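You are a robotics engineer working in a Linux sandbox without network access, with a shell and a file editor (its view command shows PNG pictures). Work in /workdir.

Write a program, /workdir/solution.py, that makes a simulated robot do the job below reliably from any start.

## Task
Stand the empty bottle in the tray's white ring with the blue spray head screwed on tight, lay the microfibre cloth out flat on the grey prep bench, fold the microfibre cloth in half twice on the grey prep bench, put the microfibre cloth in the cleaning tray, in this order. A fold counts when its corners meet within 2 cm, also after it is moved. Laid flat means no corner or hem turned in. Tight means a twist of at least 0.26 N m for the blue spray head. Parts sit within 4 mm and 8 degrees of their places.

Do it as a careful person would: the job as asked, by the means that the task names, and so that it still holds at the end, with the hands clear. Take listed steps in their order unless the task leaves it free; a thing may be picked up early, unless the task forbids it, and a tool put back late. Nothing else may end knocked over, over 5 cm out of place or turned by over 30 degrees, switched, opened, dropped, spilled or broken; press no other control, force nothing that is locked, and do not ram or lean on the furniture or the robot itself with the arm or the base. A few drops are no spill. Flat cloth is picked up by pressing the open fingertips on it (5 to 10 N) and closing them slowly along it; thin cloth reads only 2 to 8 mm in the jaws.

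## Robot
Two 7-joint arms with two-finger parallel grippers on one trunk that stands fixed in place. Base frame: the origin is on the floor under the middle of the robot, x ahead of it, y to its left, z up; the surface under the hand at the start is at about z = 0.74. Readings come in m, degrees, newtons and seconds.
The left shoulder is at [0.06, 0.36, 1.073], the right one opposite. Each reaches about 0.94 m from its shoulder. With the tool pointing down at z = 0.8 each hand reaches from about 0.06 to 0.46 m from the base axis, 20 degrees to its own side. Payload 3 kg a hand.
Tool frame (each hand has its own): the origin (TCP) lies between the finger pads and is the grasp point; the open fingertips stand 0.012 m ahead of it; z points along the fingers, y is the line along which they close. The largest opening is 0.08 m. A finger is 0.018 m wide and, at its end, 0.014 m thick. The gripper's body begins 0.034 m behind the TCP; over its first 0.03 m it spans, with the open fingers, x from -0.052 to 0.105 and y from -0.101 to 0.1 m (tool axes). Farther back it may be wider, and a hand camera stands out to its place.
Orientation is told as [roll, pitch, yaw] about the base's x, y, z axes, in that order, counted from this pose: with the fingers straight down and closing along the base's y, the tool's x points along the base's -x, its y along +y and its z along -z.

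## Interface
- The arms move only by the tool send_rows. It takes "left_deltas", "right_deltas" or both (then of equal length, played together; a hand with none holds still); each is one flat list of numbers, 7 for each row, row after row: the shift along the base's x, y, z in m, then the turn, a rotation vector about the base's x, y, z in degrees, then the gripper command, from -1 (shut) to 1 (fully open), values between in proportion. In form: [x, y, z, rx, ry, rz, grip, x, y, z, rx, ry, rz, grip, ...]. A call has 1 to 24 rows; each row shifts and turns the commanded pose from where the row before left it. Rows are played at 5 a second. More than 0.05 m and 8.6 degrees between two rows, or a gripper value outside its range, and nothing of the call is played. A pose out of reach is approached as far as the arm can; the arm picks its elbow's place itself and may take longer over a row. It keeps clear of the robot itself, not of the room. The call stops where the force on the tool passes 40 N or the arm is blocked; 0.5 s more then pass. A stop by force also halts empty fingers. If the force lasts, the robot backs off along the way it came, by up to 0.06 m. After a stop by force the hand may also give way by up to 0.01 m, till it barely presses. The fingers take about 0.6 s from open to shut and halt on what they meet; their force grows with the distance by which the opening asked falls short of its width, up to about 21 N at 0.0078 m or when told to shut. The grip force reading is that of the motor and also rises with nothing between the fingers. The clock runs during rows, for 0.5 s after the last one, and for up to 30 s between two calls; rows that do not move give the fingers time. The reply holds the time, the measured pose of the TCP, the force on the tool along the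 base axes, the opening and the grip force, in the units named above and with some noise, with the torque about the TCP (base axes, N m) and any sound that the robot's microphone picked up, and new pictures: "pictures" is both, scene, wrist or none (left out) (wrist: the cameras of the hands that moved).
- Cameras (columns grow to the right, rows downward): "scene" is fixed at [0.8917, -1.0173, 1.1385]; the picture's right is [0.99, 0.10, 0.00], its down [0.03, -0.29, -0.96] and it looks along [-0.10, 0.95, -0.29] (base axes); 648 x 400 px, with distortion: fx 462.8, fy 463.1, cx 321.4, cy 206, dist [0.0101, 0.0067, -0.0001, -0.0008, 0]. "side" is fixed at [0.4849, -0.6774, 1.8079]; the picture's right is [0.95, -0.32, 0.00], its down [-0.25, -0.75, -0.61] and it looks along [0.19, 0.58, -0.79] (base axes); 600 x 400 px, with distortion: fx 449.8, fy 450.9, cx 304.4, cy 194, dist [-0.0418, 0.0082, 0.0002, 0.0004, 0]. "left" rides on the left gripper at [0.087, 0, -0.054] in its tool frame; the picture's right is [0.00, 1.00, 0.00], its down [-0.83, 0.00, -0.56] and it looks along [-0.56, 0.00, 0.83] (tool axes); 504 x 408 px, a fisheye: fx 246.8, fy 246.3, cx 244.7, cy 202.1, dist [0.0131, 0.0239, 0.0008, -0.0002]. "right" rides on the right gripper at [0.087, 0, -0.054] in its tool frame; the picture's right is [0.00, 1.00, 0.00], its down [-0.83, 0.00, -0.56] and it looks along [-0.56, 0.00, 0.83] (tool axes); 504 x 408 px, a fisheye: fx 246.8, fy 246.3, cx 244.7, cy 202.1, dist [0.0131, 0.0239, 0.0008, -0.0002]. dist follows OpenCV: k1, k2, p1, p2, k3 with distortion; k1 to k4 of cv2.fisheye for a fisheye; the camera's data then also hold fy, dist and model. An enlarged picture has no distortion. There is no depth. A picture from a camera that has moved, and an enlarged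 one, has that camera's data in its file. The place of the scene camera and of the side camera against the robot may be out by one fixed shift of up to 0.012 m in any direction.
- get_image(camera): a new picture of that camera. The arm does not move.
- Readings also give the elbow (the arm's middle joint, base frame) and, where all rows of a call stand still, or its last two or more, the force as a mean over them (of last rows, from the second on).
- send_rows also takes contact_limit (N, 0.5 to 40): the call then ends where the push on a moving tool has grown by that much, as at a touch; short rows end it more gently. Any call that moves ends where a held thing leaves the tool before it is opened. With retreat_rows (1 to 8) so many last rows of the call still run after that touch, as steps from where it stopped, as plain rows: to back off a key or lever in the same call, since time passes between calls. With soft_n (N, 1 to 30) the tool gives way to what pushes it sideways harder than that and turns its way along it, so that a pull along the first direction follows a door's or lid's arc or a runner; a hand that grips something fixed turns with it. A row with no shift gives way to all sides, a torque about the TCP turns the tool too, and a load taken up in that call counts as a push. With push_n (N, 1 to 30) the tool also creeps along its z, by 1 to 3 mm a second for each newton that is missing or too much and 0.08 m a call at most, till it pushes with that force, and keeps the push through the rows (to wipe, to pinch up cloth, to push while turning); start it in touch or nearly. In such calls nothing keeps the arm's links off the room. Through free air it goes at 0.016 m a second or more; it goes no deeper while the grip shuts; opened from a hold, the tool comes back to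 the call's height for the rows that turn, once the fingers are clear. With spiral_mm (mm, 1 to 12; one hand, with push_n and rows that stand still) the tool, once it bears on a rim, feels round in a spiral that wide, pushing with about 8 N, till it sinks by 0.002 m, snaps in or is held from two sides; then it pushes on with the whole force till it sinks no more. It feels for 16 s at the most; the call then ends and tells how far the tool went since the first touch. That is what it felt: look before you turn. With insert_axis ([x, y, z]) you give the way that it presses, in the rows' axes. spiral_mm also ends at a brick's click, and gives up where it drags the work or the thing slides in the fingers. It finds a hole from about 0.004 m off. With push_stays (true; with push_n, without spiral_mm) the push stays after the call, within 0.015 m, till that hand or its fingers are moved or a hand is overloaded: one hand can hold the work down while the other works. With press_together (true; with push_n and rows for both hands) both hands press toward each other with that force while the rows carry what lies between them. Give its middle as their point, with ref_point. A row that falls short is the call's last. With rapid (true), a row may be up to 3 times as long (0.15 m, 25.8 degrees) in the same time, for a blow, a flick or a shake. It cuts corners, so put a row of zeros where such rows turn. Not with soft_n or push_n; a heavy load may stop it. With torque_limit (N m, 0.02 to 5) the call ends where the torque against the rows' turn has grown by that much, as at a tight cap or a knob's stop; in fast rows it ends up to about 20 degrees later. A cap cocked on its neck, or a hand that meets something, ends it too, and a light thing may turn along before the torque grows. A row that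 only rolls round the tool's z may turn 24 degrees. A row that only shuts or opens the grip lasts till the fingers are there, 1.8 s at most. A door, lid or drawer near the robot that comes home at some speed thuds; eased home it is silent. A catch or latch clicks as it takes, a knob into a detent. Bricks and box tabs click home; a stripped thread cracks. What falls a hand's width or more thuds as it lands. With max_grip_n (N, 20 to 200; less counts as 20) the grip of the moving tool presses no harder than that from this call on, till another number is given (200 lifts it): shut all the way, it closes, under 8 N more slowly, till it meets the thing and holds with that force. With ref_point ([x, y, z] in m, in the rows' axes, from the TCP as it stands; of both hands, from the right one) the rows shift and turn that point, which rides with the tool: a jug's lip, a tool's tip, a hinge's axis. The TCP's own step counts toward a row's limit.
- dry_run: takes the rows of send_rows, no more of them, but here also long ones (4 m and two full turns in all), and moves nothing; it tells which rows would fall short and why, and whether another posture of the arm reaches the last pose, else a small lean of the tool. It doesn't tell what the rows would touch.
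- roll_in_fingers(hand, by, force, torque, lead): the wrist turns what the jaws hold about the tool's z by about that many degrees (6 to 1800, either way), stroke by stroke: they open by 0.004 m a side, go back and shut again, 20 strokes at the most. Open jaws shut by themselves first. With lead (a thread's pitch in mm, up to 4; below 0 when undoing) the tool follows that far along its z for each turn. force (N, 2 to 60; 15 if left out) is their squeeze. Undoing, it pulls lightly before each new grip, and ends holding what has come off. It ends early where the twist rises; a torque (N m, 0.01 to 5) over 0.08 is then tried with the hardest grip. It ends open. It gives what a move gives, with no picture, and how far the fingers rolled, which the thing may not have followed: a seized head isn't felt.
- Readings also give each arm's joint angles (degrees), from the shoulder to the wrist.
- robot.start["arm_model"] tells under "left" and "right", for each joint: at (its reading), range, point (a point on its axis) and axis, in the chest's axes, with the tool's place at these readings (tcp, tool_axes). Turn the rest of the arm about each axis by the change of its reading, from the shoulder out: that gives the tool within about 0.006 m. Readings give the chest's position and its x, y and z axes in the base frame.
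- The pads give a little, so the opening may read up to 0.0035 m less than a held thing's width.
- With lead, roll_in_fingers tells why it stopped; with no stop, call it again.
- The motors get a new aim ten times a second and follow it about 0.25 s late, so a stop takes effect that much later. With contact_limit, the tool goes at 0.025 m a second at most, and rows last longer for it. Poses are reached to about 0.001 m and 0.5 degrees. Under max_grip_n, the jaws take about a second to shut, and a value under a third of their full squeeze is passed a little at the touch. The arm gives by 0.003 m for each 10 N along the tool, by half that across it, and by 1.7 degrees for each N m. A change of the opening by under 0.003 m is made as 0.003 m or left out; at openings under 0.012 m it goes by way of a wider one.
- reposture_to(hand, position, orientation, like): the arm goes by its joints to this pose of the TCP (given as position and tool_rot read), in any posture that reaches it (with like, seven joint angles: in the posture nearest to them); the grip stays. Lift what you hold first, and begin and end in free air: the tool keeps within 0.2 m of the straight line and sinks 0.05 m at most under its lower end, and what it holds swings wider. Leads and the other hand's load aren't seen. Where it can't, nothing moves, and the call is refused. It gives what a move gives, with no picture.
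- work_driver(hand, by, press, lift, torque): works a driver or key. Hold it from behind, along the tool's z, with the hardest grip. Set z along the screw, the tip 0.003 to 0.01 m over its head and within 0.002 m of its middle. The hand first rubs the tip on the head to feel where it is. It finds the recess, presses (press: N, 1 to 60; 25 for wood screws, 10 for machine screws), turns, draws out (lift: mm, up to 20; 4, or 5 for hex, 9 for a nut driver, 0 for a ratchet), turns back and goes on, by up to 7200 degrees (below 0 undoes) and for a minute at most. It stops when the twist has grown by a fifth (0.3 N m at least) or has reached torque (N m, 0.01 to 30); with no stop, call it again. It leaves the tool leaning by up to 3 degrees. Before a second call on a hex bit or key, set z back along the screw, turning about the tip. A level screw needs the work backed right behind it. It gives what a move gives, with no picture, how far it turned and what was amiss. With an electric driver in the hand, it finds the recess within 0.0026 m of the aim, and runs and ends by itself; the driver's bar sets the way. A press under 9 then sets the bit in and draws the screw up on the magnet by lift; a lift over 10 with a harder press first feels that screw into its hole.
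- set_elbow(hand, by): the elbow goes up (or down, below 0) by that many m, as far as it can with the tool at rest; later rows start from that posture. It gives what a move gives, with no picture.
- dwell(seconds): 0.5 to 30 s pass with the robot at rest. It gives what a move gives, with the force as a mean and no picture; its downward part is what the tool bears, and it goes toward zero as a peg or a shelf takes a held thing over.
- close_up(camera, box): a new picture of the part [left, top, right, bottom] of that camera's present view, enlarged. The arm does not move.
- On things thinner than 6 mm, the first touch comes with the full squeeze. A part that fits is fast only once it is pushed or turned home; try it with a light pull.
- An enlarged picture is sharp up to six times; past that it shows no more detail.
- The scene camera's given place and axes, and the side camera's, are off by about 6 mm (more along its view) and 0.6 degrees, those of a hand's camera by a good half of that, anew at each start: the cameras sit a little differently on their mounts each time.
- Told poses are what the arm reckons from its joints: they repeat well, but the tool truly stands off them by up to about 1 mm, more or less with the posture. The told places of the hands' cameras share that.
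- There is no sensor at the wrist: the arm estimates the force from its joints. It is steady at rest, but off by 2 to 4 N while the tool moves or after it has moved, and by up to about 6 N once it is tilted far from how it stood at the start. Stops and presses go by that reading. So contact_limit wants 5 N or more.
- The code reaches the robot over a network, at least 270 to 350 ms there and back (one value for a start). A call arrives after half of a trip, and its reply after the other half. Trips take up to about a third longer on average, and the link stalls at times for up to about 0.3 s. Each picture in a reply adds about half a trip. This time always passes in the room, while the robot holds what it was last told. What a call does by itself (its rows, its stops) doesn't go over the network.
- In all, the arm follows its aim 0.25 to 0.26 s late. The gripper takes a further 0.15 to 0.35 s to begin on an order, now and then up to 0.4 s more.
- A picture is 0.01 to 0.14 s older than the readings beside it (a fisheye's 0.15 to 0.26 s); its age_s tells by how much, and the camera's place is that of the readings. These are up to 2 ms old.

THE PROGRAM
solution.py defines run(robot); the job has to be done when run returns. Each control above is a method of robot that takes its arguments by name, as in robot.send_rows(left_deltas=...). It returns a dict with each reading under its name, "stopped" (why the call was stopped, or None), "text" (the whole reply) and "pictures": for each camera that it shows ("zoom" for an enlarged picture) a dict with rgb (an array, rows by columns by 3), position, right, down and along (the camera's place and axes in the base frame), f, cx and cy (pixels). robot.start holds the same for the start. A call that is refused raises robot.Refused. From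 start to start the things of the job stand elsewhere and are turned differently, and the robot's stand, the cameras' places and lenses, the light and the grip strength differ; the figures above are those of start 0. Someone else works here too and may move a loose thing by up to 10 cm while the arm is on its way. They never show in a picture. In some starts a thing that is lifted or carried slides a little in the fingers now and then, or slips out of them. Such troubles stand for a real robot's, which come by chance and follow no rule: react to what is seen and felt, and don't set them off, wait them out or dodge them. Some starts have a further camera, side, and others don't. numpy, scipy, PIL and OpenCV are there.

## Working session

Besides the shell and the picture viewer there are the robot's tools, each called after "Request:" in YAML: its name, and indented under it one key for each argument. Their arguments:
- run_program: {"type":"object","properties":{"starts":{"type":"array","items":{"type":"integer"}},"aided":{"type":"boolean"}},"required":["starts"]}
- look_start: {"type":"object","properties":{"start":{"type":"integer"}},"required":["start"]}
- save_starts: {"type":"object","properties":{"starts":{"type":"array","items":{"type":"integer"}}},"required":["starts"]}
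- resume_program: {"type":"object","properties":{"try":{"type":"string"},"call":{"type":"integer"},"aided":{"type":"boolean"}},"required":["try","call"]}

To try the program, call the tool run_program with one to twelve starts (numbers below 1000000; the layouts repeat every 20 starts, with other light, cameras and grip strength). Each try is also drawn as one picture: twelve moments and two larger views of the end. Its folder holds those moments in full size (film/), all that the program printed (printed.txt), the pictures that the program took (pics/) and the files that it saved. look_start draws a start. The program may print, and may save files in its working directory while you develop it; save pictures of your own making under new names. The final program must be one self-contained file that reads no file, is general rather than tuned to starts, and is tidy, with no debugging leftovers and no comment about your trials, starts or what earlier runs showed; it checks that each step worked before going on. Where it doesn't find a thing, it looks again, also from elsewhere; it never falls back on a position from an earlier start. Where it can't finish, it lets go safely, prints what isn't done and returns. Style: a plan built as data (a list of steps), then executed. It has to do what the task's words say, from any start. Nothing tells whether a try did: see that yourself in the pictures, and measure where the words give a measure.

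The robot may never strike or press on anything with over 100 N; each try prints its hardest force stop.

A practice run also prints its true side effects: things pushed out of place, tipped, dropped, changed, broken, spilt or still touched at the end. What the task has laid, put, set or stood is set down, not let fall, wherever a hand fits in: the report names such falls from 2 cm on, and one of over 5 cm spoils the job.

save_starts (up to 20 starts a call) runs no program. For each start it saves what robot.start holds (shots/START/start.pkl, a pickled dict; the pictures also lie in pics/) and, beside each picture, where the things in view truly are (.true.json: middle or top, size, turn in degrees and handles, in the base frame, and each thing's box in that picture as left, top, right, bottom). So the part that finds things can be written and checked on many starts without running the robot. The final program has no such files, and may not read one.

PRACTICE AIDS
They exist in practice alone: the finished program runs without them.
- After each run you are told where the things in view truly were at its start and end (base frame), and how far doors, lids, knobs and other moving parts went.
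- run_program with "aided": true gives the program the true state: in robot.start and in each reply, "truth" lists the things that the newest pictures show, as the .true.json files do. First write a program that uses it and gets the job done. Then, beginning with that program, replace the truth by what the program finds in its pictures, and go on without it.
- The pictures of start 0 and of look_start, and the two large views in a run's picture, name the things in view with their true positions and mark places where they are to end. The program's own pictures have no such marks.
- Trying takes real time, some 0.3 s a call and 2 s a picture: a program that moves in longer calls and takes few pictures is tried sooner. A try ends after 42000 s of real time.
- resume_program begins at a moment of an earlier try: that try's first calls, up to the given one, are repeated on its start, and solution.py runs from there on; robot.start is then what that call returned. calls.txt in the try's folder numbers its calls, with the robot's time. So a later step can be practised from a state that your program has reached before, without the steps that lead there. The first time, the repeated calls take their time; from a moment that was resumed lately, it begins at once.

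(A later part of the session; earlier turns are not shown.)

```bash
cd /workdir; python3 -c "
import json,glob,pickle,numpy as np
for s in range(20):
    T={}
    for f in glob.glob(f'shots/{s}/pics/*.true.json'):
        for t in json.load(open(f))['things']: T[t['name']]=t
    d=pickle.load(open(f'shots/{s}/start.pkl','rb'))
    b=T['empty spray bottle'];h=T['blue spray head'];c=T['microfibre cloth'];be=T['grey prep bench'];tr=T['kit tray'];st=T.get('steel stand',{'centre':[0,0]})
    print(s,'bot',b['centre'][:2],b['yaw'],'head',h['centre'][:2],h['yaw'],'stand',st['centre'][:2],'cloth',c['centre'][:2],'bench',be['top'],'tray',tr['top'][:2], d['left_position'],d['left_tool_rot'],d['right_position'],d['right_tool_rot'])
    if 'cleaning tray' in T and s<4: print(T['cleaning tray'])
    print('    ',c['own_corners'], [k for k in T if k not in ['empty spray bottle','blue spray head','microfibre cloth','grey prep bench','kit tray','steel stand','new spray trigger']], np.round(d['pictures']['scene']['position'],2), list(d['pictures']))
"
```

```text
0 bot [0.653, -0.015] -89.0 head [0.617, -0.111] -78.0 stand [0.618, -0.117] cloth [0.479, -0.193] bench [0.715, 0.15, 0.74] tray [0.493, 0.46] [0.6046, 0.3205, 1.1802] [0.2, -0.1, -0.1] [0.4765, -0.2447, 1.1701] [0.1, -0.1, -0.1]
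     [[0.436, -0.087, 0.747], [0.457, -0.23, 0.742], [0.437, -0.179, 0.804], [0.558, -0.093, 0.742]] [] [ 0.89 -1.02  1.14] ['scene', 'right', 'left', 'side']
1 bot [0.632, -0.006] -94.0 head [0.667, -0.089] -60.0 stand [0.67, -0.095] cloth [0.479, -0.193] bench [0.715, 0.15, 0.74] tray [0.493, 0.46] [0.6349, 0.2275, 1.1483] [0.0, 0.0, 0.0] [0.6501, -0.2108, 1.0726] [0.0, 0.0, 0.0]
     [[0.436, -0.087, 0.747], [0.457, -0.23, 0.742], [0.437, -0.179, 0.804], [0.558, -0.093, 0.742]] [] [ 0.5  -1.34  1.33] ['scene', 'right', 'left', 'side']
2 bot [0.721, 0.084] -57.0 head [0.739, -0.025] -77.0 stand [0.74, -0.031] cloth [0.529, -0.143] bench [0.765, 0.2, 0.74] tray [0.543, 0.51] [0.5008, 0.2526, 1.102] [0.0, 0.0, 0.0] [0.5611, -0.1608, 1.1143] [-0.1, 0.0, 0.0]
{'name': 'cleaning tray', 'centre': [0.575, 0.51, 0.753], 'size': [0.22, 0.3, 0.026], 'yaw': -90.0, 'tilt': 0, 'foot_top_z': [0.74, 0.766], 'box': [309, 61, 450, 217]}
     [[0.486, -0.037, 0.747], [0.507, -0.18, 0.742], [0.487, -0.129, 0.804], [0.608, -0.043, 0.742]] ['cleaning tray'] [ 0.07 -0.78  1.12] ['scene', 'right', 'left', 'side']
3 bot [0.663, 0.08] -126.0 head [0.656, -0.028] -110.0 stand [0.654, -0.033] cloth [0.479, -0.143] bench [0.715, 0.2, 0.74] tray [0.493, 0.51] [0.5168, 0.3502, 1.1499] [0.0, 0.0, 0.0] [0.5515, -0.1513, 1.1465] [0.0, 0.0, 0.1]
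{'name': 'cleaning tray', 'centre': [0.525, 0.51, 0.753], 'size': [0.22, 0.3, 0.026], 'yaw': -90.0, 'tilt': 0, 'foot_top_z': [0.74, 0.766], 'box': [263, 20, 407, 182]}
     [[0.436, -0.037, 0.747], [0.457, -0.18, 0.742], [0.437, -0.129, 0.804], [0.558, -0.043, 0.742]] ['cleaning tray'] [ 0.98 -0.87  1.38] ['scene', 'right', 'left', 'side']
4 bot [0.633, 0.015] -91.0 head [0.632, -0.105] -104.0 stand [0.631, -0.11] cloth [0.429, -0.193] bench [0.665, 0.15, 0.74] tray [0.443, 0.46] [0.5137, 0.2457, 1.0863] [0.0, 0.0, 0.0] [0.563, -0.2758, 1.144] [0.0, 0.0, 0.0]
     [[0.386, -0.087, 0.747], [0.407, -0.23, 0.742], [0.387, -0.179, 0.804], [0.508, -0.093, 0.742]] ['cleaning tray'] [ 0.2  -0.93  1.22] ['scene', 'right', 'left', 'side']
5 bot [0.541, 0.063] -113.0 head [0.586, -0.081] -94.0 stand [0.585, -0.087] cloth [0.379, -0.143] bench [0.615, 0.2, 0.74] tray [0.393, 0.51] [0.5326, 0.3041, 1.1453] [0.0, 0.0, 0.0] [0.5139, -0.1933, 1.1177] [0.0, 0.1, 0.0]
     [[0.336, -0.037, 0.747], [0.357, -0.18, 0.742], [0.337, -0.129, 0.804], [0.458, -0.043, 0.742]] [] [ 0.8  -1.25  1.45] ['scene', 'right', 'left', 'side']
6 bot [0.538, -0.001] -89.0 head [0.59, -0.098] -120.0 stand [0.587, -0.103] cloth [0.379, -0.193] bench [0.615, 0.15, 0.74] tray [0.393, 0.46] [0.4516, 0.1772, 1.1062] [0.0, 0.0, 0.1] [0.6174, -0.2998, 1.0886] [0.0, 0.0, 0.0]
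     [[0.336, -0.087, 0.747], [0.357, -0.23, 0.742], [0.337, -0.179, 0.804], [0.458, -0.093, 0.742]] [] [ 0.51 -1.02  1.13] ['scene', 'right', 'left', 'side']
7 bot [0.643, 0.117] -70.0 head [0.67, 0.006] -58.0 stand [0, 0] cloth [0.479, -0.093] bench [0.715, 0.25, 0.74] tray [0.493, 0.56] [0.4306, 0.313, 1.1218] [0.0, 0.0, 0.0] [0.4114, -0.5903, 1.0863] [0.0, 0.0, -0.1]
     [[0.436, 0.013, 0.747], [0.457, -0.13, 0.742], [0.437, -0.079, 0.804], [0.558, 0.007, 0.742]] [] [ 0.23 -1.77  1.37] ['scene', 'right', 'left', 'side']
8 bot [0.532, -0.016] -99.0 head [0.542, -0.103] -84.0 stand [0.543, -0.109] cloth [0.379, -0.193] bench [0.615, 0.15, 0.74] tray [0.393, 0.46] [0.4585, 0.1579, 1.1561] [0.0, 0.0, 0.0] [0.5106, -0.185, 1.139] [0.0, 0.0, 0.0]
     [[0.336, -0.087, 0.747], [0.357, -0.23, 0.742], [0.337, -0.179, 0.804], [0.458, -0.093, 0.742]] [] [ 0.14 -1.24  1.46] ['scene', 'right', 'left', 'side']
9 bot [0.56, -0.019] -94.0 head [0.52, -0.12] -72.0 stand [0.522, -0.126] cloth [0.379, -0.243] bench [0.615, 0.1, 0.74] tray [0.393, 0.41] [0.607, 0.275, 1.1105] [0.0, 0.0, 0.0] [0.498, -0.2918, 1.1116] [0.0, 0.0, 0.0]
     [[0.336, -0.137, 0.747], [0.357, -0.28, 0.742], [0.337, -0.229, 0.804], [0.458, -0.143, 0.742]] ['cleaning tray'] [ 0.57 -1.05  1.25] ['scene', 'right', 'left', 'side']
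10 bot [0.639, -0.02] -97.0 head [0.578, -0.148] -74.0 stand [0.58, -0.154] cloth [0.429, -0.243] bench [0.665, 0.1, 0.74] tray [0.443, 0.41] [0.5136, 0.2115, 1.1181] [0.0, 0.0, 0.0] [0.5669, -0.2679, 1.1214] [0.0, -0.1, 0.3]
     [[0.386, -0.137, 0.747], [0.407, -0.28, 0.742], [0.387, -0.229, 0.804], [0.508, -0.143, 0.742]] ['cleaning tray'] [ 0.54 -1.    1.39] ['scene', 'right', 'left', 'side']
11 bot [0.552, -0.03] -101.0 head [0.577, -0.16] -87.0 stand [0.577, -0.166] cloth [0.379, -0.243] bench [0.615, 0.1, 0.74] tray [0.393, 0.41] [0.5952, 0.1769, 1.1072] [0.0, 0.0, 0.1] [0.5733, -0.2588, 1.094] [0.0, 0.0, 0.1]
     [[0.336, -0.137, 0.747], [0.357, -0.28, 0.742], [0.337, -0.229, 0.804], [0.458, -0.143, 0.742]] [] [-0.02 -0.84  1.34] ['scene', 'right', 'left', 'side']
12 bot [0.569, 0.06] -91.0 head [0.586, -0.066] -111.0 stand [0.584, -0.072] cloth [0.379, -0.143] bench [0.615, 0.2, 0.74] tray [0.393, 0.51] [0.5329, 0.3351, 1.1289] [0.0, 0.0, 0.1] [0.542, -0.2205, 1.1772] [0.0, 0.1, 0.0]
     [[0.336, -0.037, 0.747], [0.357, -0.18, 0.742], [0.337, -0.129, 0.804], [0.458, -0.043, 0.742]] ['cleaning tray'] [-0.02 -0.76  1.37] ['scene', 'right', 'left', 'side']
13 bot [0.588, -0.02] -98.0 head [0.588, -0.13] -63.0 stand [0.591, -0.136] cloth [0.429, -0.243] bench [0.665, 0.1, 0.74] tray [0.443, 0.41] [0.5854, 0.2062, 1.0997] [0.0, 0.0, 0.0] [0.5223, -0.303, 1.1611] [0.1, 0.0, -0.1]
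     [[0.386, -0.137, 0.747], [0.407, -0.28, 0.742], [0.387, -0.229, 0.804], [0.508, -0.143, 0.742]] ['cleaning tray'] [ 0.76 -1.01  1.37] ['scene', 'right', 'left', 'side']
14 bot [0.549, 0.023] -85.0 head [0.577, -0.067] -94.0 stand [0.577, -0.073] cloth [0.379, -0.193] bench [0.615, 0.15, 0.74] tray [0.393, 0.46] [0.5743, 0.3083, 1.0732] [0.0, 0.0, -0.1] [0.4684, -0.1266, 1.1624] [0.0, 0.0, 0.0]
     [[0.336, -0.087, 0.747], [0.357, -0.23, 0.742], [0.337, -0.179, 0.804], [0.458, -0.093, 0.742]] ['cleaning tray'] [ 0.38 -0.96  1.35] ['scene', 'right', 'left', 'side']
15 bot [0.637, -0.012] -104.0 head [0.589, -0.13] -95.0 stand [0.589, -0.136] cloth [0.429, -0.243] bench [0.665, 0.1, 0.74] tray [0.443, 0.41] [0.5531, 0.2126, 1.1163] [-0.1, 0.0, 0.0] [0.4928, -0.2086, 1.1383] [0.0, 0.0, 0.0]
     [[0.386, -0.137, 0.747], [0.407, -0.28, 0.742], [0.387, -0.229, 0.804], [0.508, -0.143, 0.742]] ['cleaning tray'] [ 0.89 -1.37  1.33] ['scene', 'right', 'left', 'side']
16 bot [0.569, 0.05] -80.0 head [0.574, -0.064] -71.0 stand [0.576, -0.07] cloth [0.379, -0.143] bench [0.615, 0.2, 0.74] tray [0.393, 0.51] [0.5655, 0.2892, 1.1129] [0.0, 0.0, 0.0] [0.5487, -0.1536, 1.1254] [0.0, 0.0, 0.0]
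     [[0.336, -0.037, 0.747], [0.357, -0.18, 0.742], [0.337, -0.129, 0.804], [0.458, -0.043, 0.742]] [] [ 0.18 -1.27  1.18] ['scene', 'right', 'left', 'side']
17 bot [0.569, -0.005] -88.0 head [0.542, -0.154] -108.0 stand [0.54, -0.16] cloth [0.379, -0.243] bench [0.615, 0.1, 0.74] tray [0.393, 0.41] [0.666, 0.2087, 1.0722] [0.0, 0.0, 0.0] [0.4918, -0.2963, 1.0836] [0.0, 0.0, 0.0]
     [[0.336, -0.137, 0.747], [0.357, -0.28, 0.742], [0.337, -0.229, 0.804], [0.458, -0.143, 0.742]] [] [ 0.84 -0.96  1.39] ['scene', 'right', 'left', 'side']
18 bot [0.56, 0.034] -100.0 head [0.544, -0.109] -83.0 stand [0.545, -0.115] cloth [0.379, -0.193] bench [0.615, 0.15, 0.74] tray [0.393, 0.46] [0.5337, 0.2385, 1.15] [0.0, 0.0, 0.0] [0.4935, -0.1826, 1.162] [0.0, -0.1, 0.0]
     [[0.336, -0.087, 0.747], [0.357, -0.23, 0.742], [0.337, -0.179, 0.804], [0.458, -0.093, 0.742]] [] [ 0.19 -0.97  1.12] ['scene', 'right', 'left', 'side']
19 bot [0.592, 0.142] -110.0 head [0.574, 0.029] -121.0 stand [0.571, 0.024] cloth [0.429, -0.093] bench [0.665, 0.25, 0.74] tray [0.443, 0.56] [0.5572, 0.3219, 1.152] [0.0, 0.0, 0.0] [0.5109, -0.1595, 1.0899] [0.0, 0.0, 0.0]
     [[0.386, 0.013, 0.747], [0.407, -0.13, 0.742], [0.387, -0.079, 0.804], [0.508, 0.007, 0.742]] [] [ 0.94 -1.2   1.43] ['scene', 'right', 'left', 'side']
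```

View /workdir/view/all_side_0.png

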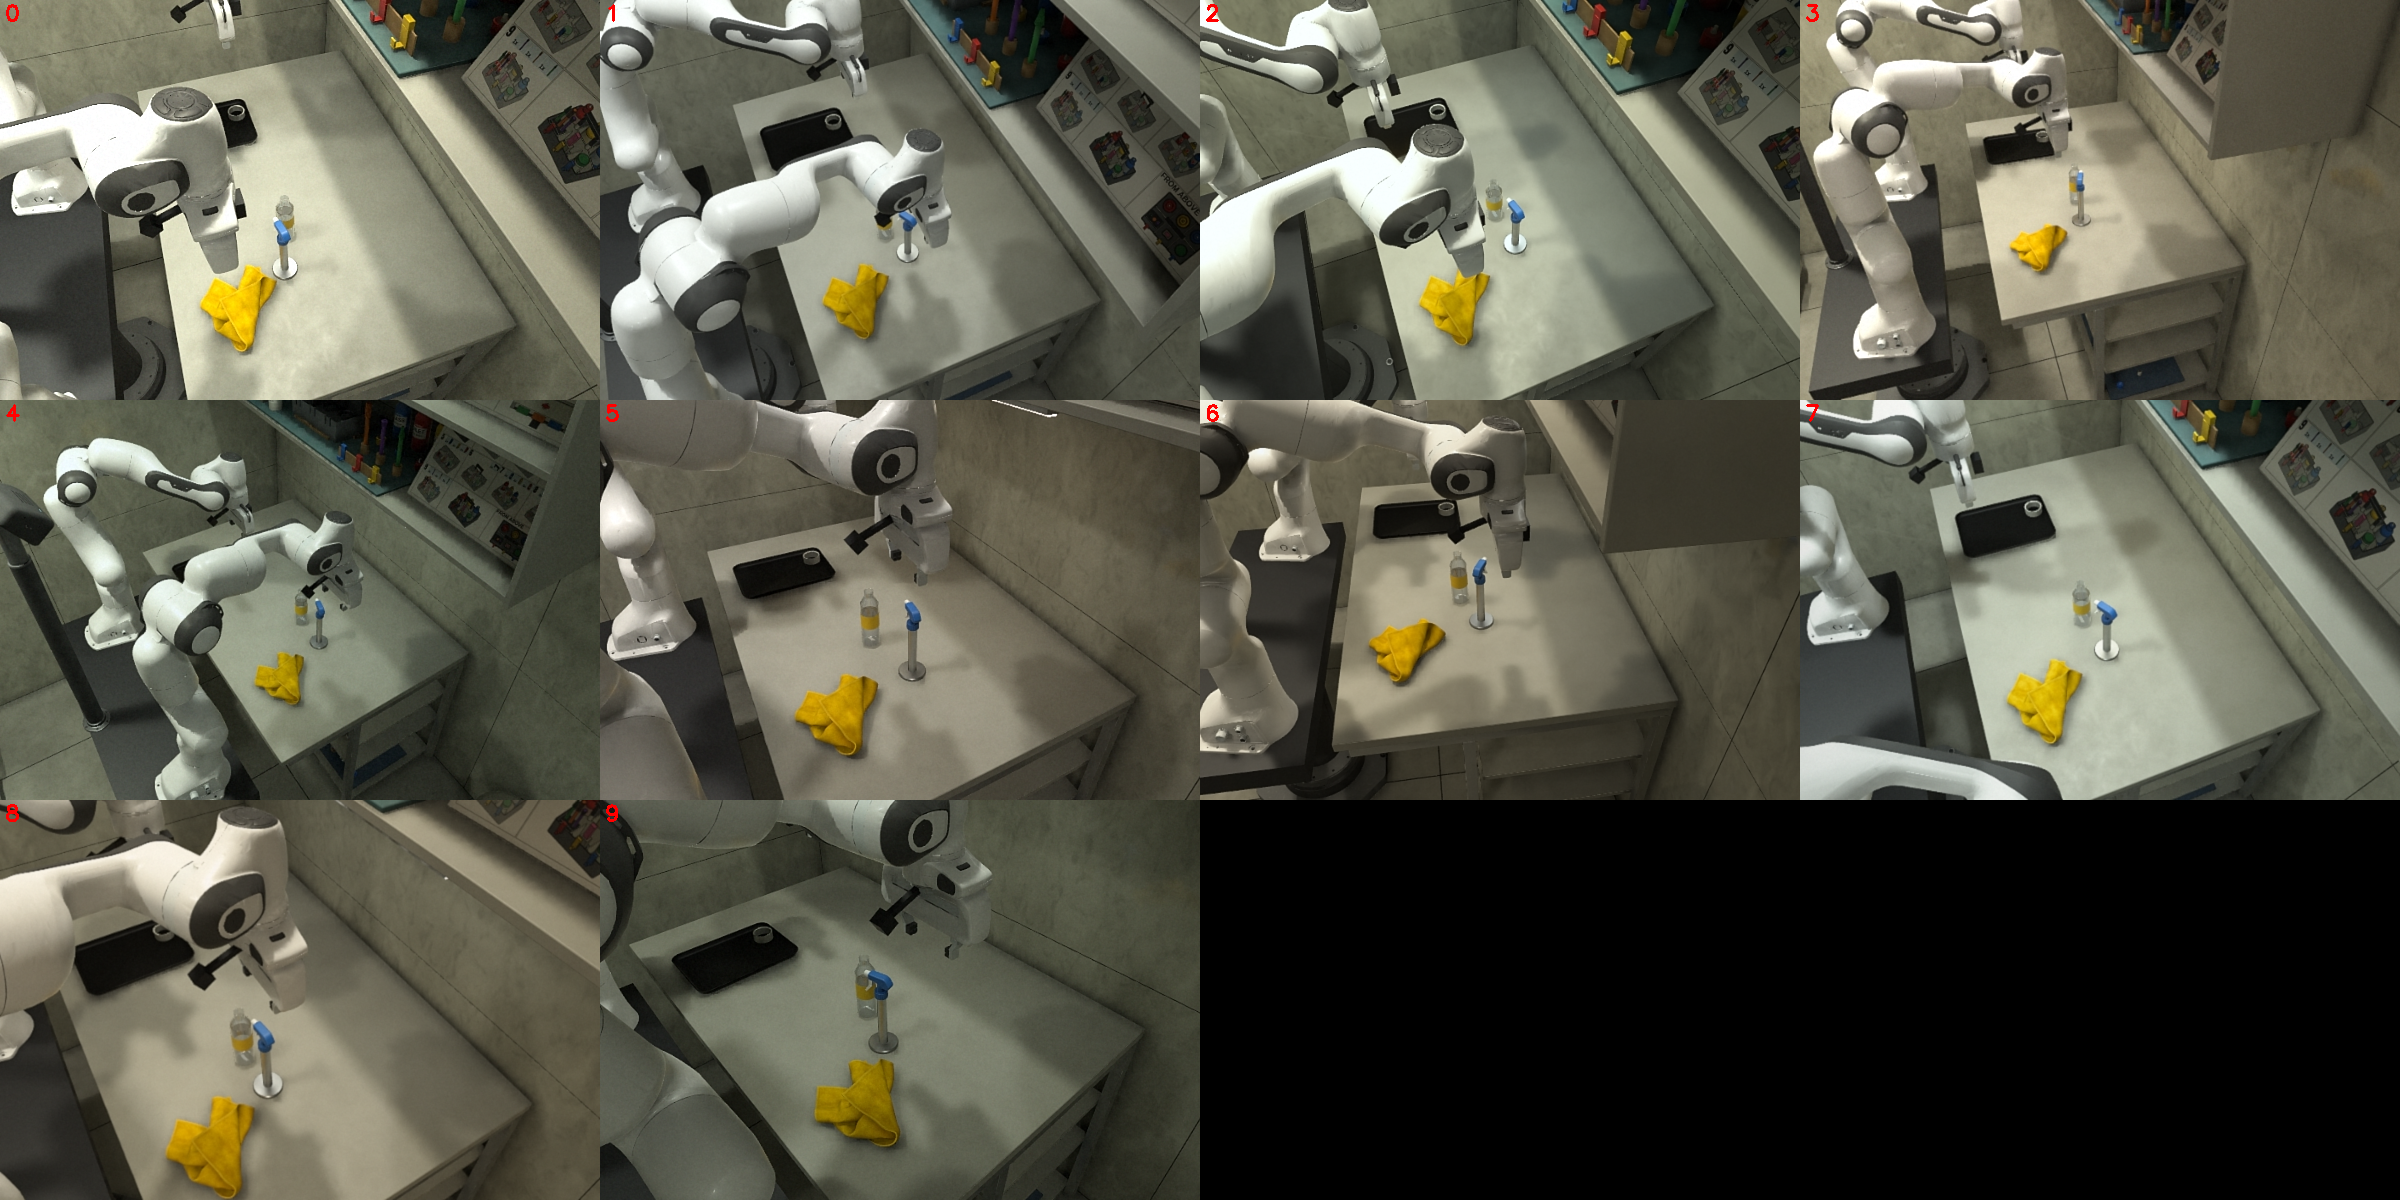

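```bash
mkdir -p /workdir/dev && cd /workdir && cat > dev/base.py <<'EOF'
import numpy as np, cv2, pickle, os
from scipy.spatial.transform import Rotation as Rot
R0 = np.diag([-1.0, 1.0, -1.0])
def rpy(r=0, p=0, y=0):
    return Rot.from_euler('xyz', [r, p, y], degrees=True).as_matrix() @ R0
def to_rpy(R):
    return Rot.from_matrix(R @ R0).as_euler('xyz', degrees=True)
def rv(v):
    return Rot.from_rotvec(np.asarray(v, float), degrees=True).as_matrix()
class Rig:
    def __init__(s, robot):
        s.r = robot; s.last = robot.start
        s.grip = {h: min(1.0, s.last[h + '_width'] / 0.04 - 1) if s.last[h + '_width'] > 0.078 or s.last[h+'_grip_force']<5 else -1.0 for h in ('left', 'right')}
        s.n = 0
    def pos(s, h): return np.array(s.last[h + '_position'])
    def rot(s, h): return rpy(*s.last[h + '_tool_rot'])
    def note(s, rep):
        s.last = {**s.last, **rep}
        return rep
    def show(s, tag, hands=('left','right')):
        L = s.last
        print(tag, 't=%.1f' % L['time'], 'stopped:', L.get('stopped'))
        for h in hands:
            print('   ', h, L[h+'_position'], L[h+'_tool_rot'], 'F', L[h+'_contact_force'], 'T', L[h+'_torque'], 'w', L[h+'_width'], L[h+'_grip_force'], 'q', L[h+'_joint angles'])
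    def rows(s, h, path, step, turn):
        p, R, g = s.pos(h), s.rot(h), s.grip[h]
        out = []
        for w in path:
            p1 = p if w.get('p') is None else np.array(w['p'], float)
            R1 = R if w.get('R') is None else w['R']
            g1 = w.get('g', g)
            v = Rot.from_matrix(R1 @ R.T).as_rotvec(degrees=True)
            n = w.get('n') or max(1, int(np.ceil(max(np.linalg.norm(p1 - p) / w.get('step', step), np.linalg.norm(v) / turn))))
            for i in range(n):
                out.append([*((p1 - p) / n), *(v / n), (g + (g1-g)*(i+1)/n) if w.get('ramp') else g1])
            p, R, g = p1, R1, g1
        return out
    def go(s, step=0.04, turn=8.0, **kw):
        paths = {h: kw.pop(h) for h in ('left', 'right') if h in kw}
        rows = {h: s.rows(h, p if isinstance(p, list) else [p], step, turn) for h, p in paths.items()}
        n = max(len(r) for r in rows.values())
        for h, r in rows.items():
            r += [[0] * 6 + [r[-1][6]]] * (n - len(r))
        for i in range(0, n, 24):
            rep = s.note(s.r.send_rows(**{h + '_deltas': [float(x) for row in r[i:i + 24] for x in row] for h, r in rows.items()}, **kw))
            for h, r in rows.items(): s.grip[h] = r[i:i + 24][-1][6]
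            if rep['stopped']:
                print('STOP', rep['stopped']); break
        return rep
    def pic(s, cam, name, box=None):
        rep = s.r.get_image(camera=cam) if box is None else s.r.close_up(camera=cam, box=[int(b) for b in box])
        s.note(rep)
        p = rep['pictures'][cam if box is None else 'zoom']
        pickle.dump({'pic': p, 'truth': rep.get('truth'), 'read': {k: v for k, v in s.last.items() if k not in ('pictures','arm_model')}}, open(name + '.pkl', 'wb'))
        cv2.imwrite(name + '.png', p['rgb'][:, :, ::-1])
        return p
def project(pic, P):
    P = np.atleast_2d(np.asarray(P, float)) - pic['position']
    c = np.stack([P @ pic['right'], P @ pic['down'], P @ pic['along']], -1)
    d = pic.get('dist')
    if pic.get('model') == 'fisheye':
        r = np.hypot(c[..., 0], c[..., 1]) + 1e-12
        t = np.arctan2(r, c[..., 2]); t2 = t*t
        k = t * (1 + t2*(d[0] + t2*(d[1] + t2*(d[2] + t2*d[3])))) / r
        x, y = c[..., 0] * k, c[..., 1] * k
    else:
        x, y = c[..., 0] / c[..., 2], c[..., 1] / c[..., 2]
        if d is not None:
            r2 = x*x + y*y; k = 1 + r2*(d[0] + r2*(d[1] + r2*d[4]))
            x, y = x*k + 2*d[2]*x*y + d[3]*(r2+2*x*x), y*k + d[2]*(r2+2*y*y) + 2*d[3]*x*y
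    return np.stack([pic['f'] * x + pic['cx'], pic.get('fy', pic['f']) * y + pic['cy']], -1)
def rays(pic, uv):
    uv = np.atleast_2d(np.asarray(uv, float))
    x = (uv[..., 0] - pic['cx']) / pic['f']; y = (uv[..., 1] - pic['cy']) / pic.get('fy', pic['f'])
    d = pic.get('dist')
    if pic.get('model') == 'fisheye':
        r = np.hypot(x, y) + 1e-12; t = r.copy()
        for _ in range(12):
            t2 = t*t; t = r / (1 + t2*(d[0] + t2*(d[1] + t2*(d[2] + t2*d[3]))))
        c = np.stack([x / r * np.sin(t), y / r * np.sin(t), np.cos(t)], -1)
    else:
        if d is not None:
            x0, y0 = x, y
            for _ in range(8):
                r2 = x*x + y*y; k = 1 + r2*(d[0] + r2*(d[1] + r2*d[4]))
                x, y = (x0 - 2*d[2]*x*y - d[3]*(r2+2*x*x))/k, (y0 - d[2]*(r2+2*y*y) - 2*d[3]*x*y)/k
        c = np.stack([x, y, np.ones_like(x)], -1); c /= np.linalg.norm(c, axis=-1, keepdims=True)
    return c @ np.array([pic['right'], pic['down'], pic['along']])
def on_plane(pic, uv, z):
    d = rays(pic, uv)
    return pic['position'] + d * ((z - pic['position'][2]) / d[..., 2:3])
def box_round(pic, P, half):
    u = project(pic, P)[0]; d = np.linalg.norm(np.asarray(P) - pic['position']); r = pic['f'] * half / d
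    H, W = pic['rgb'].shape[:2]
    return [max(0, u[0]-r), max(0, u[1]-r), min(W, u[0]+r), min(H, u[1]+r)]
def cam_pose(target, dist, R):
    "TCP position such that the hand camera looks straight at target from dist"
    return np.asarray(target) - R @ (np.array([-0.5646, 0, 0.8253]) * dist + np.array([0.087, 0, -0.054]))
EOF
cat > solution.py <<'EOF'
import sys, os
sys.path.insert(0, '/workdir/dev')
from base import *
def run(robot):
    print(os.getcwd(), [a for a in dir(robot) if not a.startswith('_')])
    g = Rig(robot)
    print(robot.start.get('truth'))
    cloth = np.array([0.479, -0.193, 0.76]); head = np.array([0.617, -0.111, 0.90]); bot = np.array([0.653, -0.015, 0.83])
    R = rpy(0, 34, 0)
    g.go(right=dict(p=cam_pose(cloth, 0.25, R), R=R), left=dict(p=cam_pose([0.6,0.5,0.76], 0.3, R), R=R)); g.show('a')
    print(g.last['text'])
    p = g.pic('right', 'cloth_top')
    z = g.pic('right', 'cloth_top_z', box_round(p, cloth, 0.13)); print({k: (v if k != 'rgb' else v.shape) for k, v in z.items()})
    p = g.pic('left', 'tray_top')
    z = g.pic('left', 'ring_z', box_round(p, [0.63,0.52,0.76], 0.07))
    R = rpy(0, -20, 0)
    g.go(right=[dict(p=[0.45,-0.15,1.05], R=rpy(0,0,0)), dict(p=cam_pose(head, 0.25, R), R=R)]); g.show('b')
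    p = g.pic('right', 'head_side')
    z = g.pic('right', 'head_side_z', box_round(p, head, 0.05))
    z = g.pic('right', 'bot_side_z', box_round(p, bot, 0.1))
    p = g.pic('scene', 'scene')
    z = g.pic('scene', 'scene_z', box_round(p, [0.63,-0.07,0.84], 0.12))
EOF
```

```text
(no output)
```

Request:
run_program:
  starts: [0]
  aided: true

```text
start 0: the program ran to its end; ended at 9 s after 11 calls; force stops 0; side effects: none; picture: runs/002_start0/film.png
truly, at the start (base frame, m): empty spray bottle middle [0.653, -0.015, 0.822], turned -89.0 degrees; blue spray head middle [0.617, -0.111, 0.844], turned -78.0 degrees; microfibre cloth middle [0.479, -0.193, 0.761], its own corners [[0.436, -0.087, 0.747], [0.457, -0.23, 0.742], [0.437, -0.179, 0.804], [0.558, -0.093, 0.742]], 30% lying open; grey prep bench top [0.715, 0.15, 0.74], turned -90.0 degrees; kit tray top [0.493, 0.46, 0.744], turned -90.0 degrees; new spray trigger middle [0.613, -0.093, 0.902], turned to -0.0 degrees (shut 0.0, open 22.0); steel stand middle [0.618, -0.117, 0.816], turned -78.0 degrees
truly, at the end (base frame, m): empty spray bottle middle [0.653, -0.015, 0.822], turned -89.0 degrees; blue spray head middle [0.617, -0.111, 0.844], turned -78.0 degrees; microfibre cloth middle [0.479, -0.193, 0.761], its own corners [[0.436, -0.087, 0.747], [0.457, -0.23, 0.742], [0.437, -0.179, 0.804], [0.558, -0.093, 0.742]], 30% lying open; grey prep bench top [0.715, 0.15, 0.74], turned -90.0 degrees; kit tray top [0.493, 0.46, 0.744], turned -90.0 degrees; new spray trigger middle [0.613, -0.093, 0.902], turned to -0.0 degrees (shut 0.0, open 22.0); cleaning tray middle [0.525, 0.46, 0.753], turned -90.0 degrees; steel stand middle [0.618, -0.117, 0.816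], turned -78.0 degrees
truly, parts that move: new spray trigger turns from 0 (shut) to 22 (open) degrees: -0 at the start, -0 to -0 on the way, -0 at the end
-0.162, 0.748], [0.463, -0.302, 0.763], [0.585, -0.148, 0.747], [0.436, -0.087, 0.747]], 'top_z': 0.819, 'own_corners': [[0.436, -0.087, 0.747], [0.457, -0.23, 0.742], [0.437, -0.179, 0.804], [0.558, -0.093, 0.742]], 'lies_open': 0.3}, {'name': 'grey prep bench', 'top': [0.715, 0.15, 0.74], 'size': [1.19, 0.79], 'yaw': -90.0}, {'name': 'kit tray', 'top': [0.493, 0.46, 0.744], 'size': [0.2, 0.216], 'yaw': -90.0}, {'name': 'new spray trigger', 'centre': [0.613, -0.093, 0.902], 'moves': 'turns', 'axis': [-0.98, -0.2, 0.0], 'pivot': [0.614, -0.097, 0.919], 'now': -0.0, 'shut_open': [0.0, 22.0]}, {'name': 'steel stand', 'centre': [0.618, -0.117, 0.816], 'size': [0.068, 0.068, 0.152], 'yaw': -78.0, 'tilt': 0, 'foot_top_z': [0.74, 0.892]}]
a t=2.5 stopped: None
    left [0.6399, 0.4997, 0.9656] [-0.3, 34.0, -0.1] F [-0.8, -1.2, 0.6] T [-0.04, -0.05, -0.12] w 0.0799 0.1 q [-6.1, 36.6, -7.1, 79.3, -2.8, 97.6, -12.5]
    right [0.5192, -0.1931, 0.9164] [-0.3, 33.9, -0.2] F [0.9, 1.0, 0.7] T [0.12, -0.04, 0.03] w 0.0799 0.0 q [7.8, 20.9, 9.4, 112.7, 6.2, 79.3, 14.6]
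time: 2.5
left_position: [0.6399, 0.4997, 0.9656]
left_tool_rot: [-0.3, 34.0, -0.1]
left_contact_force: [-0.8, -1.2, 0.6]
left_torque: [-0.04, -0.05, -0.12]
left_width: 0.0799
left_grip_force: 0.1
left_joint angles: [-6.1, 36.6, -7.1, 79.3, -2.8, 97.6, -12.5]
left_elbow: [0.3121, 0.3969, 1.2779]
right_position: [0.5192, -0.1931, 0.9164]
right_tool_rot: [-0.3, 33.9, -0.2]
right_contact_force: [0.9, 1.0, 0.7]
right_torque: [0.12, -0.04, 0.03]
right_width: 0.0799
right_grip_force: 0.0
right_joint angles: [7.8, 20.9, 9.4, 112.7, 6.2, 79.3, 14.6]
right_elbow: [0.245, -0.3209, 1.3391]
left joints allow a turn about the tool's z of: [210.0, -140.0]
right joints allow a turn about the tool's z of: [110.0, -270.0]
chest position: [0.0002, 0.0, 1.073]
chest axes: [[1.0, 0.0001, -0.0001], [-0.0001, 1.0, -0.0001], [0.0001, 0.0001, 1.0]]
{'position': array([ 0.477 , -0.1925,  1.0094]), 'right': array([-2.0e-04,  1.0e+00, -3.9e-03]), 'down': array([1.0e+00, 2.0e-04, 6.1e-03]), 'along': array([ 0.0061, -0.0039, -1.    ]), 'f': 398.3, 'cx': 252.3, 'cy': 252.0, 'age_s': 0.205, 'rgb': (504, 504, 3)}
b t=6.9 stopped: None
    left [0.6396, 0.4995, 0.9659] [-0.2, 34.0, 0.0] F [-0.5, -1.5, 0.5] T [0.08, 0.08, 0.0] w 0.0799 0.1 q [-6.0, 36.5, -7.1, 79.4, -2.8, 97.5, -12.5]
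    right [0.5137, -0.1106, 1.0247] [0.3, -19.7, -0.1] F [-2.4, 0.0, 1.4] T [0.08, -0.17, -0.04] w 0.0799 0.1 q [8.4, -9.0, 21.7, 141.2, -12.6, 30.5, 40.3]
```

```bash
cd /workdir; ls runs/* runs/*/* | head -70; head -c 600 runs/002_start0/printed.txt; cat runs/002_start0/calls.txt; ls
```

```text
runs/002_start0/bot_side_z.pkl
runs/002_start0/bot_side_z.png
runs/002_start0/calls.txt
runs/002_start0/cloth_top.pkl
runs/002_start0/cloth_top.png
runs/002_start0/cloth_top_z.pkl
runs/002_start0/cloth_top_z.png
runs/002_start0/film.png
runs/002_start0/head_side.pkl
runs/002_start0/head_side.png
runs/002_start0/head_side_z.pkl
runs/002_start0/head_side_z.png
runs/002_start0/printed.txt
runs/002_start0/ring_z.pkl
runs/002_start0/ring_z.png
runs/002_start0/scene.pkl
runs/002_start0/scene.png
runs/002_start0/scene_z.pkl
runs/002_start0/scene_z.png
runs/002_start0/solution.py
runs/002_start0/tray_top.pkl
runs/002_start0/tray_top.png

runs/002_start0:
bot_side_z.pkl
bot_side_z.png
calls.txt
cloth_top.pkl
cloth_top.png
cloth_top_z.pkl
cloth_top_z.png
film
film.png
head_side.pkl
head_side.png
head_side_z.pkl
head_side_z.png
pics
printed.txt
ring_z.pkl
ring_z.png
scene.pkl
scene.png
scene_z.pkl
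scene_z.png
solution.py
tray_top.pkl
tray_top.png

runs/002_start0/film:
00_0s.png
01_0s.png
02_7s.png
03_7s.png
04_7s.png
05_7s.png
06_9s.png
07_9s.png
08_9s.png
09_9s.png
10_9s.png
11_9s.png

runs/002_start0/pics:
000_left.json
000_left.png
000_right.json
000_right.png
000_scene.json
000_scene.png
/workdir/runs/002_start0 ['Refused', 'start']
[{'name': 'empty spray bottle', 'centre': [0.653, -0.015, 0.822], 'size': [0.048, 0.047, 0.164], 'yaw': -89.0, 'tilt': 0, 'foot_top_z': [0.74, 0.904]}, {'name': 'blue spray head', 'centre': [0.617, -0.111, 0.844], 'size': [0.064, 0.028, 0.178], 'yaw': -78.0, 'tilt': 0, 'foot_top_z': [0.755, 0.933]}, {'name': 'microfibre cloth', 'centre': [0.479, -0.193, 0.761], 'corners': [[0.387, -0.162, 0.748], [0.463, -0.302, 0.763], [0.585, -0.148, 0.747], [0.436, -0.087, 0.747]], 'top_z': 0.819, 'own_corners': [[0.436, -0.087, 0.747], [0.457, -0.23, 0.742], [01 2.5 s send_rows
2 2.8 s get_image
3 3.2 s close_up
4 3.7 s get_image
5 4.2 s close_up
6 6.9 s send_rows
7 7.3 s get_image
8 7.7 s close_up
9 8.2 s close_up
10 8.7 s get_image
11 9.1 s close_up
dev
pics
runs
shots
solution.py
start0
view
```

```bash
cd /workdir; cat > dev/mont.py <<'EOF'
import sys, cv2, numpy as np, os
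def mont(files, out, cols=3, h=None):
    ims = [cv2.imread(f) if isinstance(f, str) else f for f in files]
    if h: ims = [cv2.resize(i, (int(i.shape[1]*h/i.shape[0]), h), interpolation=cv2.INTER_AREA if i.shape[0]>h else cv2.INTER_CUBIC) for i in ims]
    H = max(i.shape[0] for i in ims); W = max(i.shape[1] for i in ims)
    cols = min(cols, len(ims)); rows = -(-len(ims) // cols)
    M = np.zeros((rows*H, cols*W, 3), np.uint8)
    for k, (i, f) in enumerate(zip(ims, files)):
        r, c = divmod(k, cols); M[r*H:r*H+i.shape[0], c*W:c*W+i.shape[1]] = i
        if isinstance(f, str): cv2.putText(M, os.path.basename(f)[:-4], (c*W+4, r*H+14), 0, 0.45, (0,0,255), 1)
    cv2.imwrite(out, M)
if __name__ == '__main__':
    a = sys.argv[1:]; cols = 3; h = None
    while a[0].startswith('-'):
        if a[0] == '-c': cols = int(a[1])
        if a[0] == '-h': h = int(a[1])
        a = a[2:]
    mont(a, '/workdir/view/m.png', cols, h)
EOF
cd runs/002_start0; python3 ../../dev/mont.py cloth_top_z.png head_side_z.png bot_side_z.png ring_z.png scene_z.png tray_top.png
```

```text
(no output)
```

View /workdir/view/m.png

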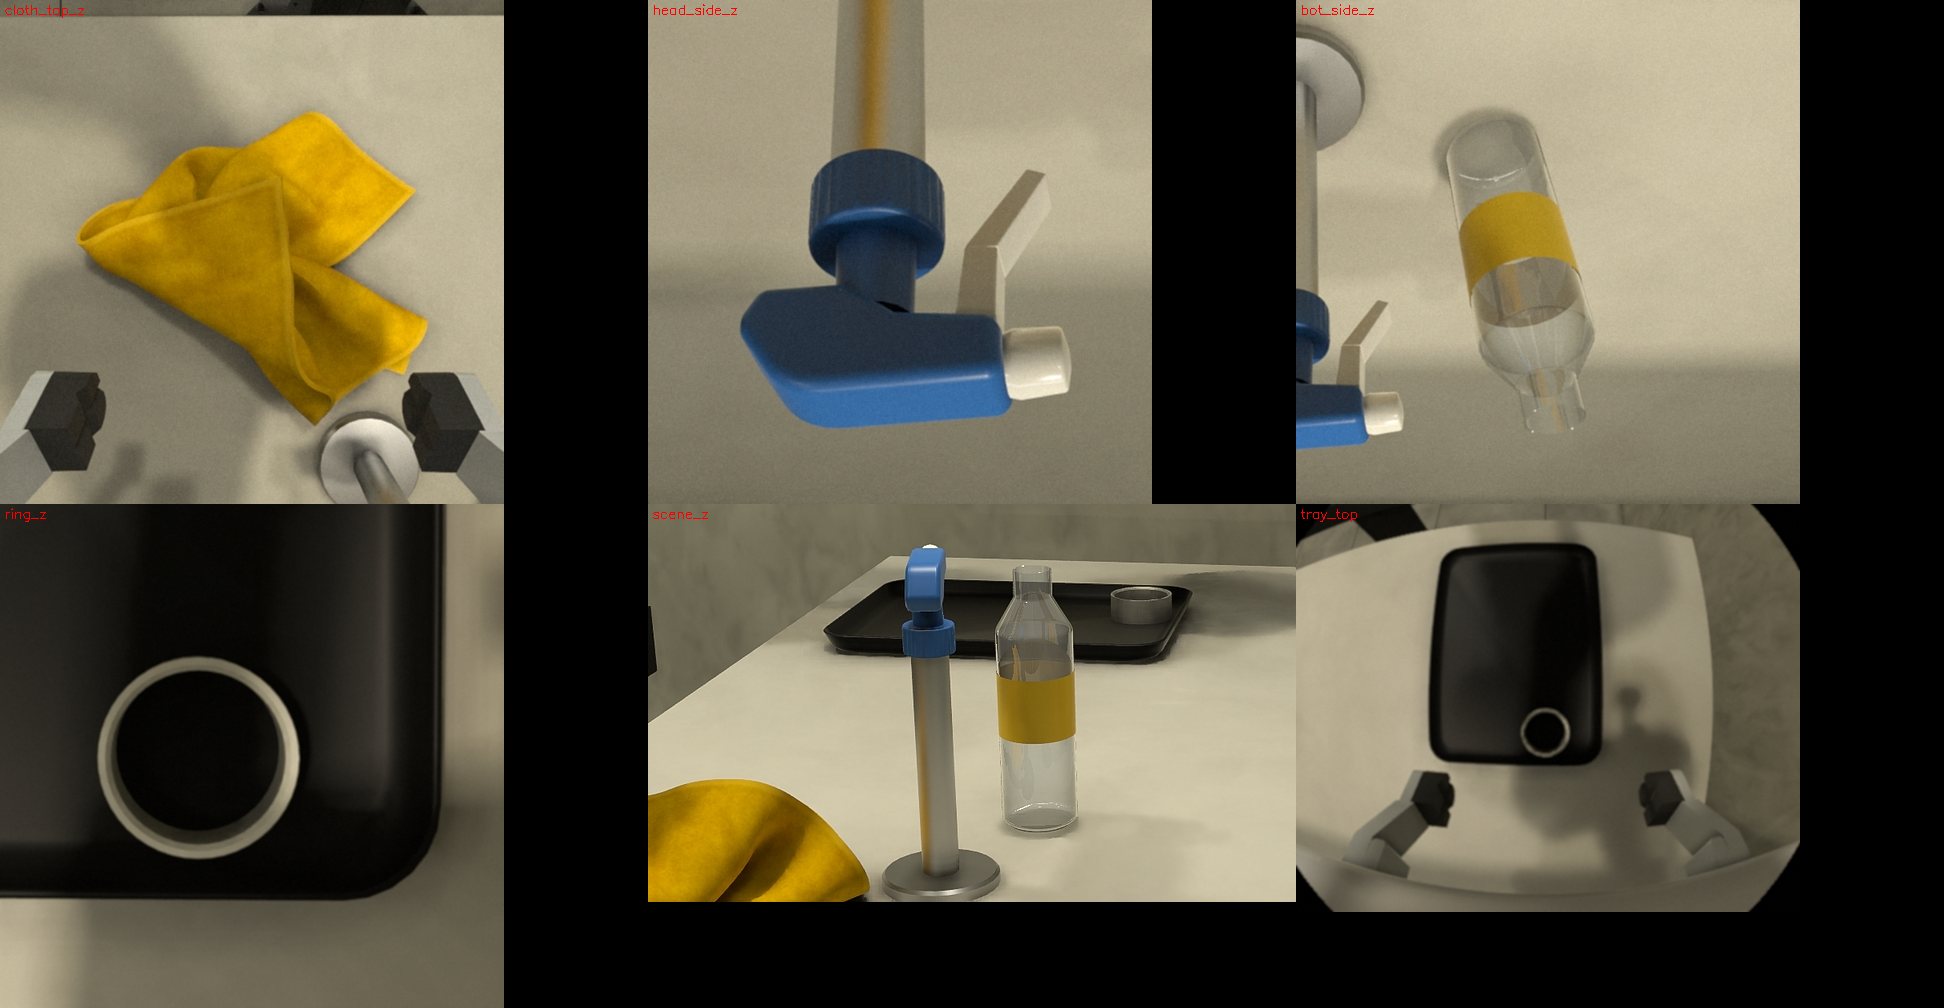

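```bash
cd /workdir && cat > solution.py <<'EOF'
import sys, os
sys.path.insert(0, '/workdir/dev')
from base import *
def run(robot):
    g = Rig(robot)
    # right camera looks horizontally along +y at the left hand
    Rr = rv([0,0,90]) @ rpy(0, -55.6, 0)
    L = np.array([0.5, 0.3, 1.05])
    g.go(right=dict(p=cam_pose(L+[0,0,0.08], 0.5, Rr), R=Rr), left=dict(p=L, R=rpy(0,0,0))); g.show('a')
    p = g.pic('right', 'hand')
    g.pic('right', 'hand_z', box_round(p, L+[0,0,0.12], 0.17))
    g.pic('right', 'hand_z2', box_round(p, L+[0,0,0.04], 0.11))
    g.go(left=dict(p=L, R=rpy(0,0,90))); g.show('b')
    g.pic('right', 'hand_z3', box_round(p, L+[0,0,0.05], 0.12))
    g.pic('right', 'hand_z4', box_round(p, L+[0.04,0,0.01], 0.045))
    g.go(left=dict(g=-1, n=6)); g.show('c')
    g.pic('right', 'hand_z5', box_round(p, L+[0.0,0,0.01], 0.045))
    g.go(left=dict(p=L, R=rpy(0,0,0))); g.show('b')
    g.pic('right', 'hand_z6', box_round(p, L+[0.0,0,0.01], 0.045))
EOF
```

```text
(no output)
```

Request:
run_program:
  starts: [0]
  aided: true

```text
start 0: the program ran to its end; ended at 16 s after 11 calls; force stops 0; side effects: none; picture: runs/003_start0/film.png
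truly, at the start (base frame, m): empty spray bottle middle [0.653, -0.015, 0.822], turned -89.0 degrees; blue spray head middle [0.617, -0.111, 0.844], turned -78.0 degrees; microfibre cloth middle [0.479, -0.193, 0.761], its own corners [[0.436, -0.087, 0.747], [0.457, -0.23, 0.742], [0.437, -0.179, 0.804], [0.558, -0.093, 0.742]], 30% lying open; grey prep bench top [0.715, 0.15, 0.74], turned -90.0 degrees; kit tray top [0.493, 0.46, 0.744], turned -90.0 degrees; new spray trigger middle [0.613, -0.093, 0.902], turned to -0.0 degrees (shut 0.0, open 22.0); steel stand middle [0.618, -0.117, 0.816], turned -78.0 degrees
truly, at the end (base frame, m): empty spray bottle middle [0.653, -0.015, 0.822], turned -89.0 degrees; blue spray head middle [0.617, -0.111, 0.844], turned -78.0 degrees; microfibre cloth middle [0.479, -0.193, 0.761], its own corners [[0.436, -0.087, 0.747], [0.457, -0.23, 0.742], [0.437, -0.179, 0.804], [0.558, -0.093, 0.742]], 30% lying open; grey prep bench top [0.715, 0.15, 0.74], turned -90.0 degrees; kit tray top [0.493, 0.46, 0.744], turned -90.0 degrees; new spray trigger middle [0.613, -0.093, 0.902], turned to -0.0 degrees (shut 0.0, open 22.0); cleaning tray middle [0.525, 0.46, 0.753], turned -90.0 degrees; steel stand middle [0.618, -0.117, 0.816], turned -78.0 degrees
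truly, parts that move: new spray trigger turns from 0 (shut) to 22 (open) degrees: -0 at the start, -0 to -0 on the way, -0 at the end
a t=3.5 stopped: None
    left [0.5003, 0.3, 1.0497] [0.1, -0.1, -0.1] F [0.9, -0.1, -0.2] T [-0.16, 0.25, 0.17] w 0.0799 0.1 q [5.7, -16.4, 2.0, 139.8, 0.5, 56.5, 7.3]
    right [0.5002, -0.1066, 1.1716] [0.0, -55.4, 89.9] F [-2.7, -0.4, 0.4] T [0.2, -0.38, -0.5] w 0.0799 0.1 q [43.5, -19.5, -25.0, 133.8, 55.0, 56.9, -100.4]
b t=8.1 stopped: None
    left [0.5002, 0.2997, 1.0497] [-0.3, -0.1, 90.4] F [0.1, -0.6, 0.5] T [-0.11, 0.19, 0.03] w 0.0799 0.1 q [-5.6, -16.9, 13.0, 139.9, 4.3, 56.4, 94.8]
    right [0.5, -0.1069, 1.1716] [0.1, -55.3, 89.7] F [-2.7, -0.3, 0.7] T [0.17, -0.38, -0.49] w 0.0799 0.1 q [43.5, -19.5, -25.0, 133.8, 54.9, 56.8, -100.3]
c t=11.8 stopped: None
    left [0.5002, 0.2995, 1.0496] [-0.3, -0.1, 90.1] F [0.1, -0.6, 0.5] T [-0.11, 0.19, 0.04] w 0.0 15.8 q [-5.6, -16.9, 12.9, 139.9, 4.3, 56.4, 94.6]
    right [0.5, -0.1069, 1.1716] [0.1, -55.3, 89.7] F [-2.5, -0.3, 0.7] T [0.16, -0.37, -0.48] w 0.0799 0.2 q [43.5, -19.5, -25.0, 133.8, 55.0, 56.8, -100.3]
b t=15.6 stopped: None
    left [0.5003, 0.2995, 1.05] [0.3, 0.2, 0.0] F [0.9, -1.1, 0.2] T [0.09, 0.17, 0.05] w 0.0 15.8 q [5.4, -16.3, 2.4, 139.5, 0.5, 56.9, 7.4]
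    right [0.5, -0.1069, 1.1717] [0.1, -55.3, 89.7] F [-2.6, 0.1, 0.4] T [0.18, -0.34, -0.52] w 0.0799 0.1 q [43.5, -19.5, -25.0, 133.8, 55.0, 56.8, -100.3]
```

```bash
cd /workdir/runs/003_start0; python3 - <<'EOF'
import sys; sys.path.insert(0,'/workdir/dev')
from base import *
from mont import mont
ims=[]
for n in ['hand_z','hand_z2','hand_z3','hand_z4','hand_z5','hand_z6']:
    d=pickle.load(open(n+'.pkl','rb')); p=d['pic']; im=p['rgb'][:,:,::-1].copy()
    L=np.array(d['read']['left_position'])
    for x in np.arange(-0.14,0.141,0.02):
        for z in np.arange(-0.02,0.3,0.02):
            u=project(p,L+[x,0,z])[0].astype(int)
            cv2.circle(im,tuple(u.tolist()),2 if abs(x)+abs(z)>1e-6 else 4,(0,0,255) if abs(x)>1e-6 and abs(z)>1e-6 else (0,255,0),-1)
    ims.append(im[::-1,::-1] )
mont(ims,'/workdir/view/m.png',3)
EOF
```

```text
(no output)
```

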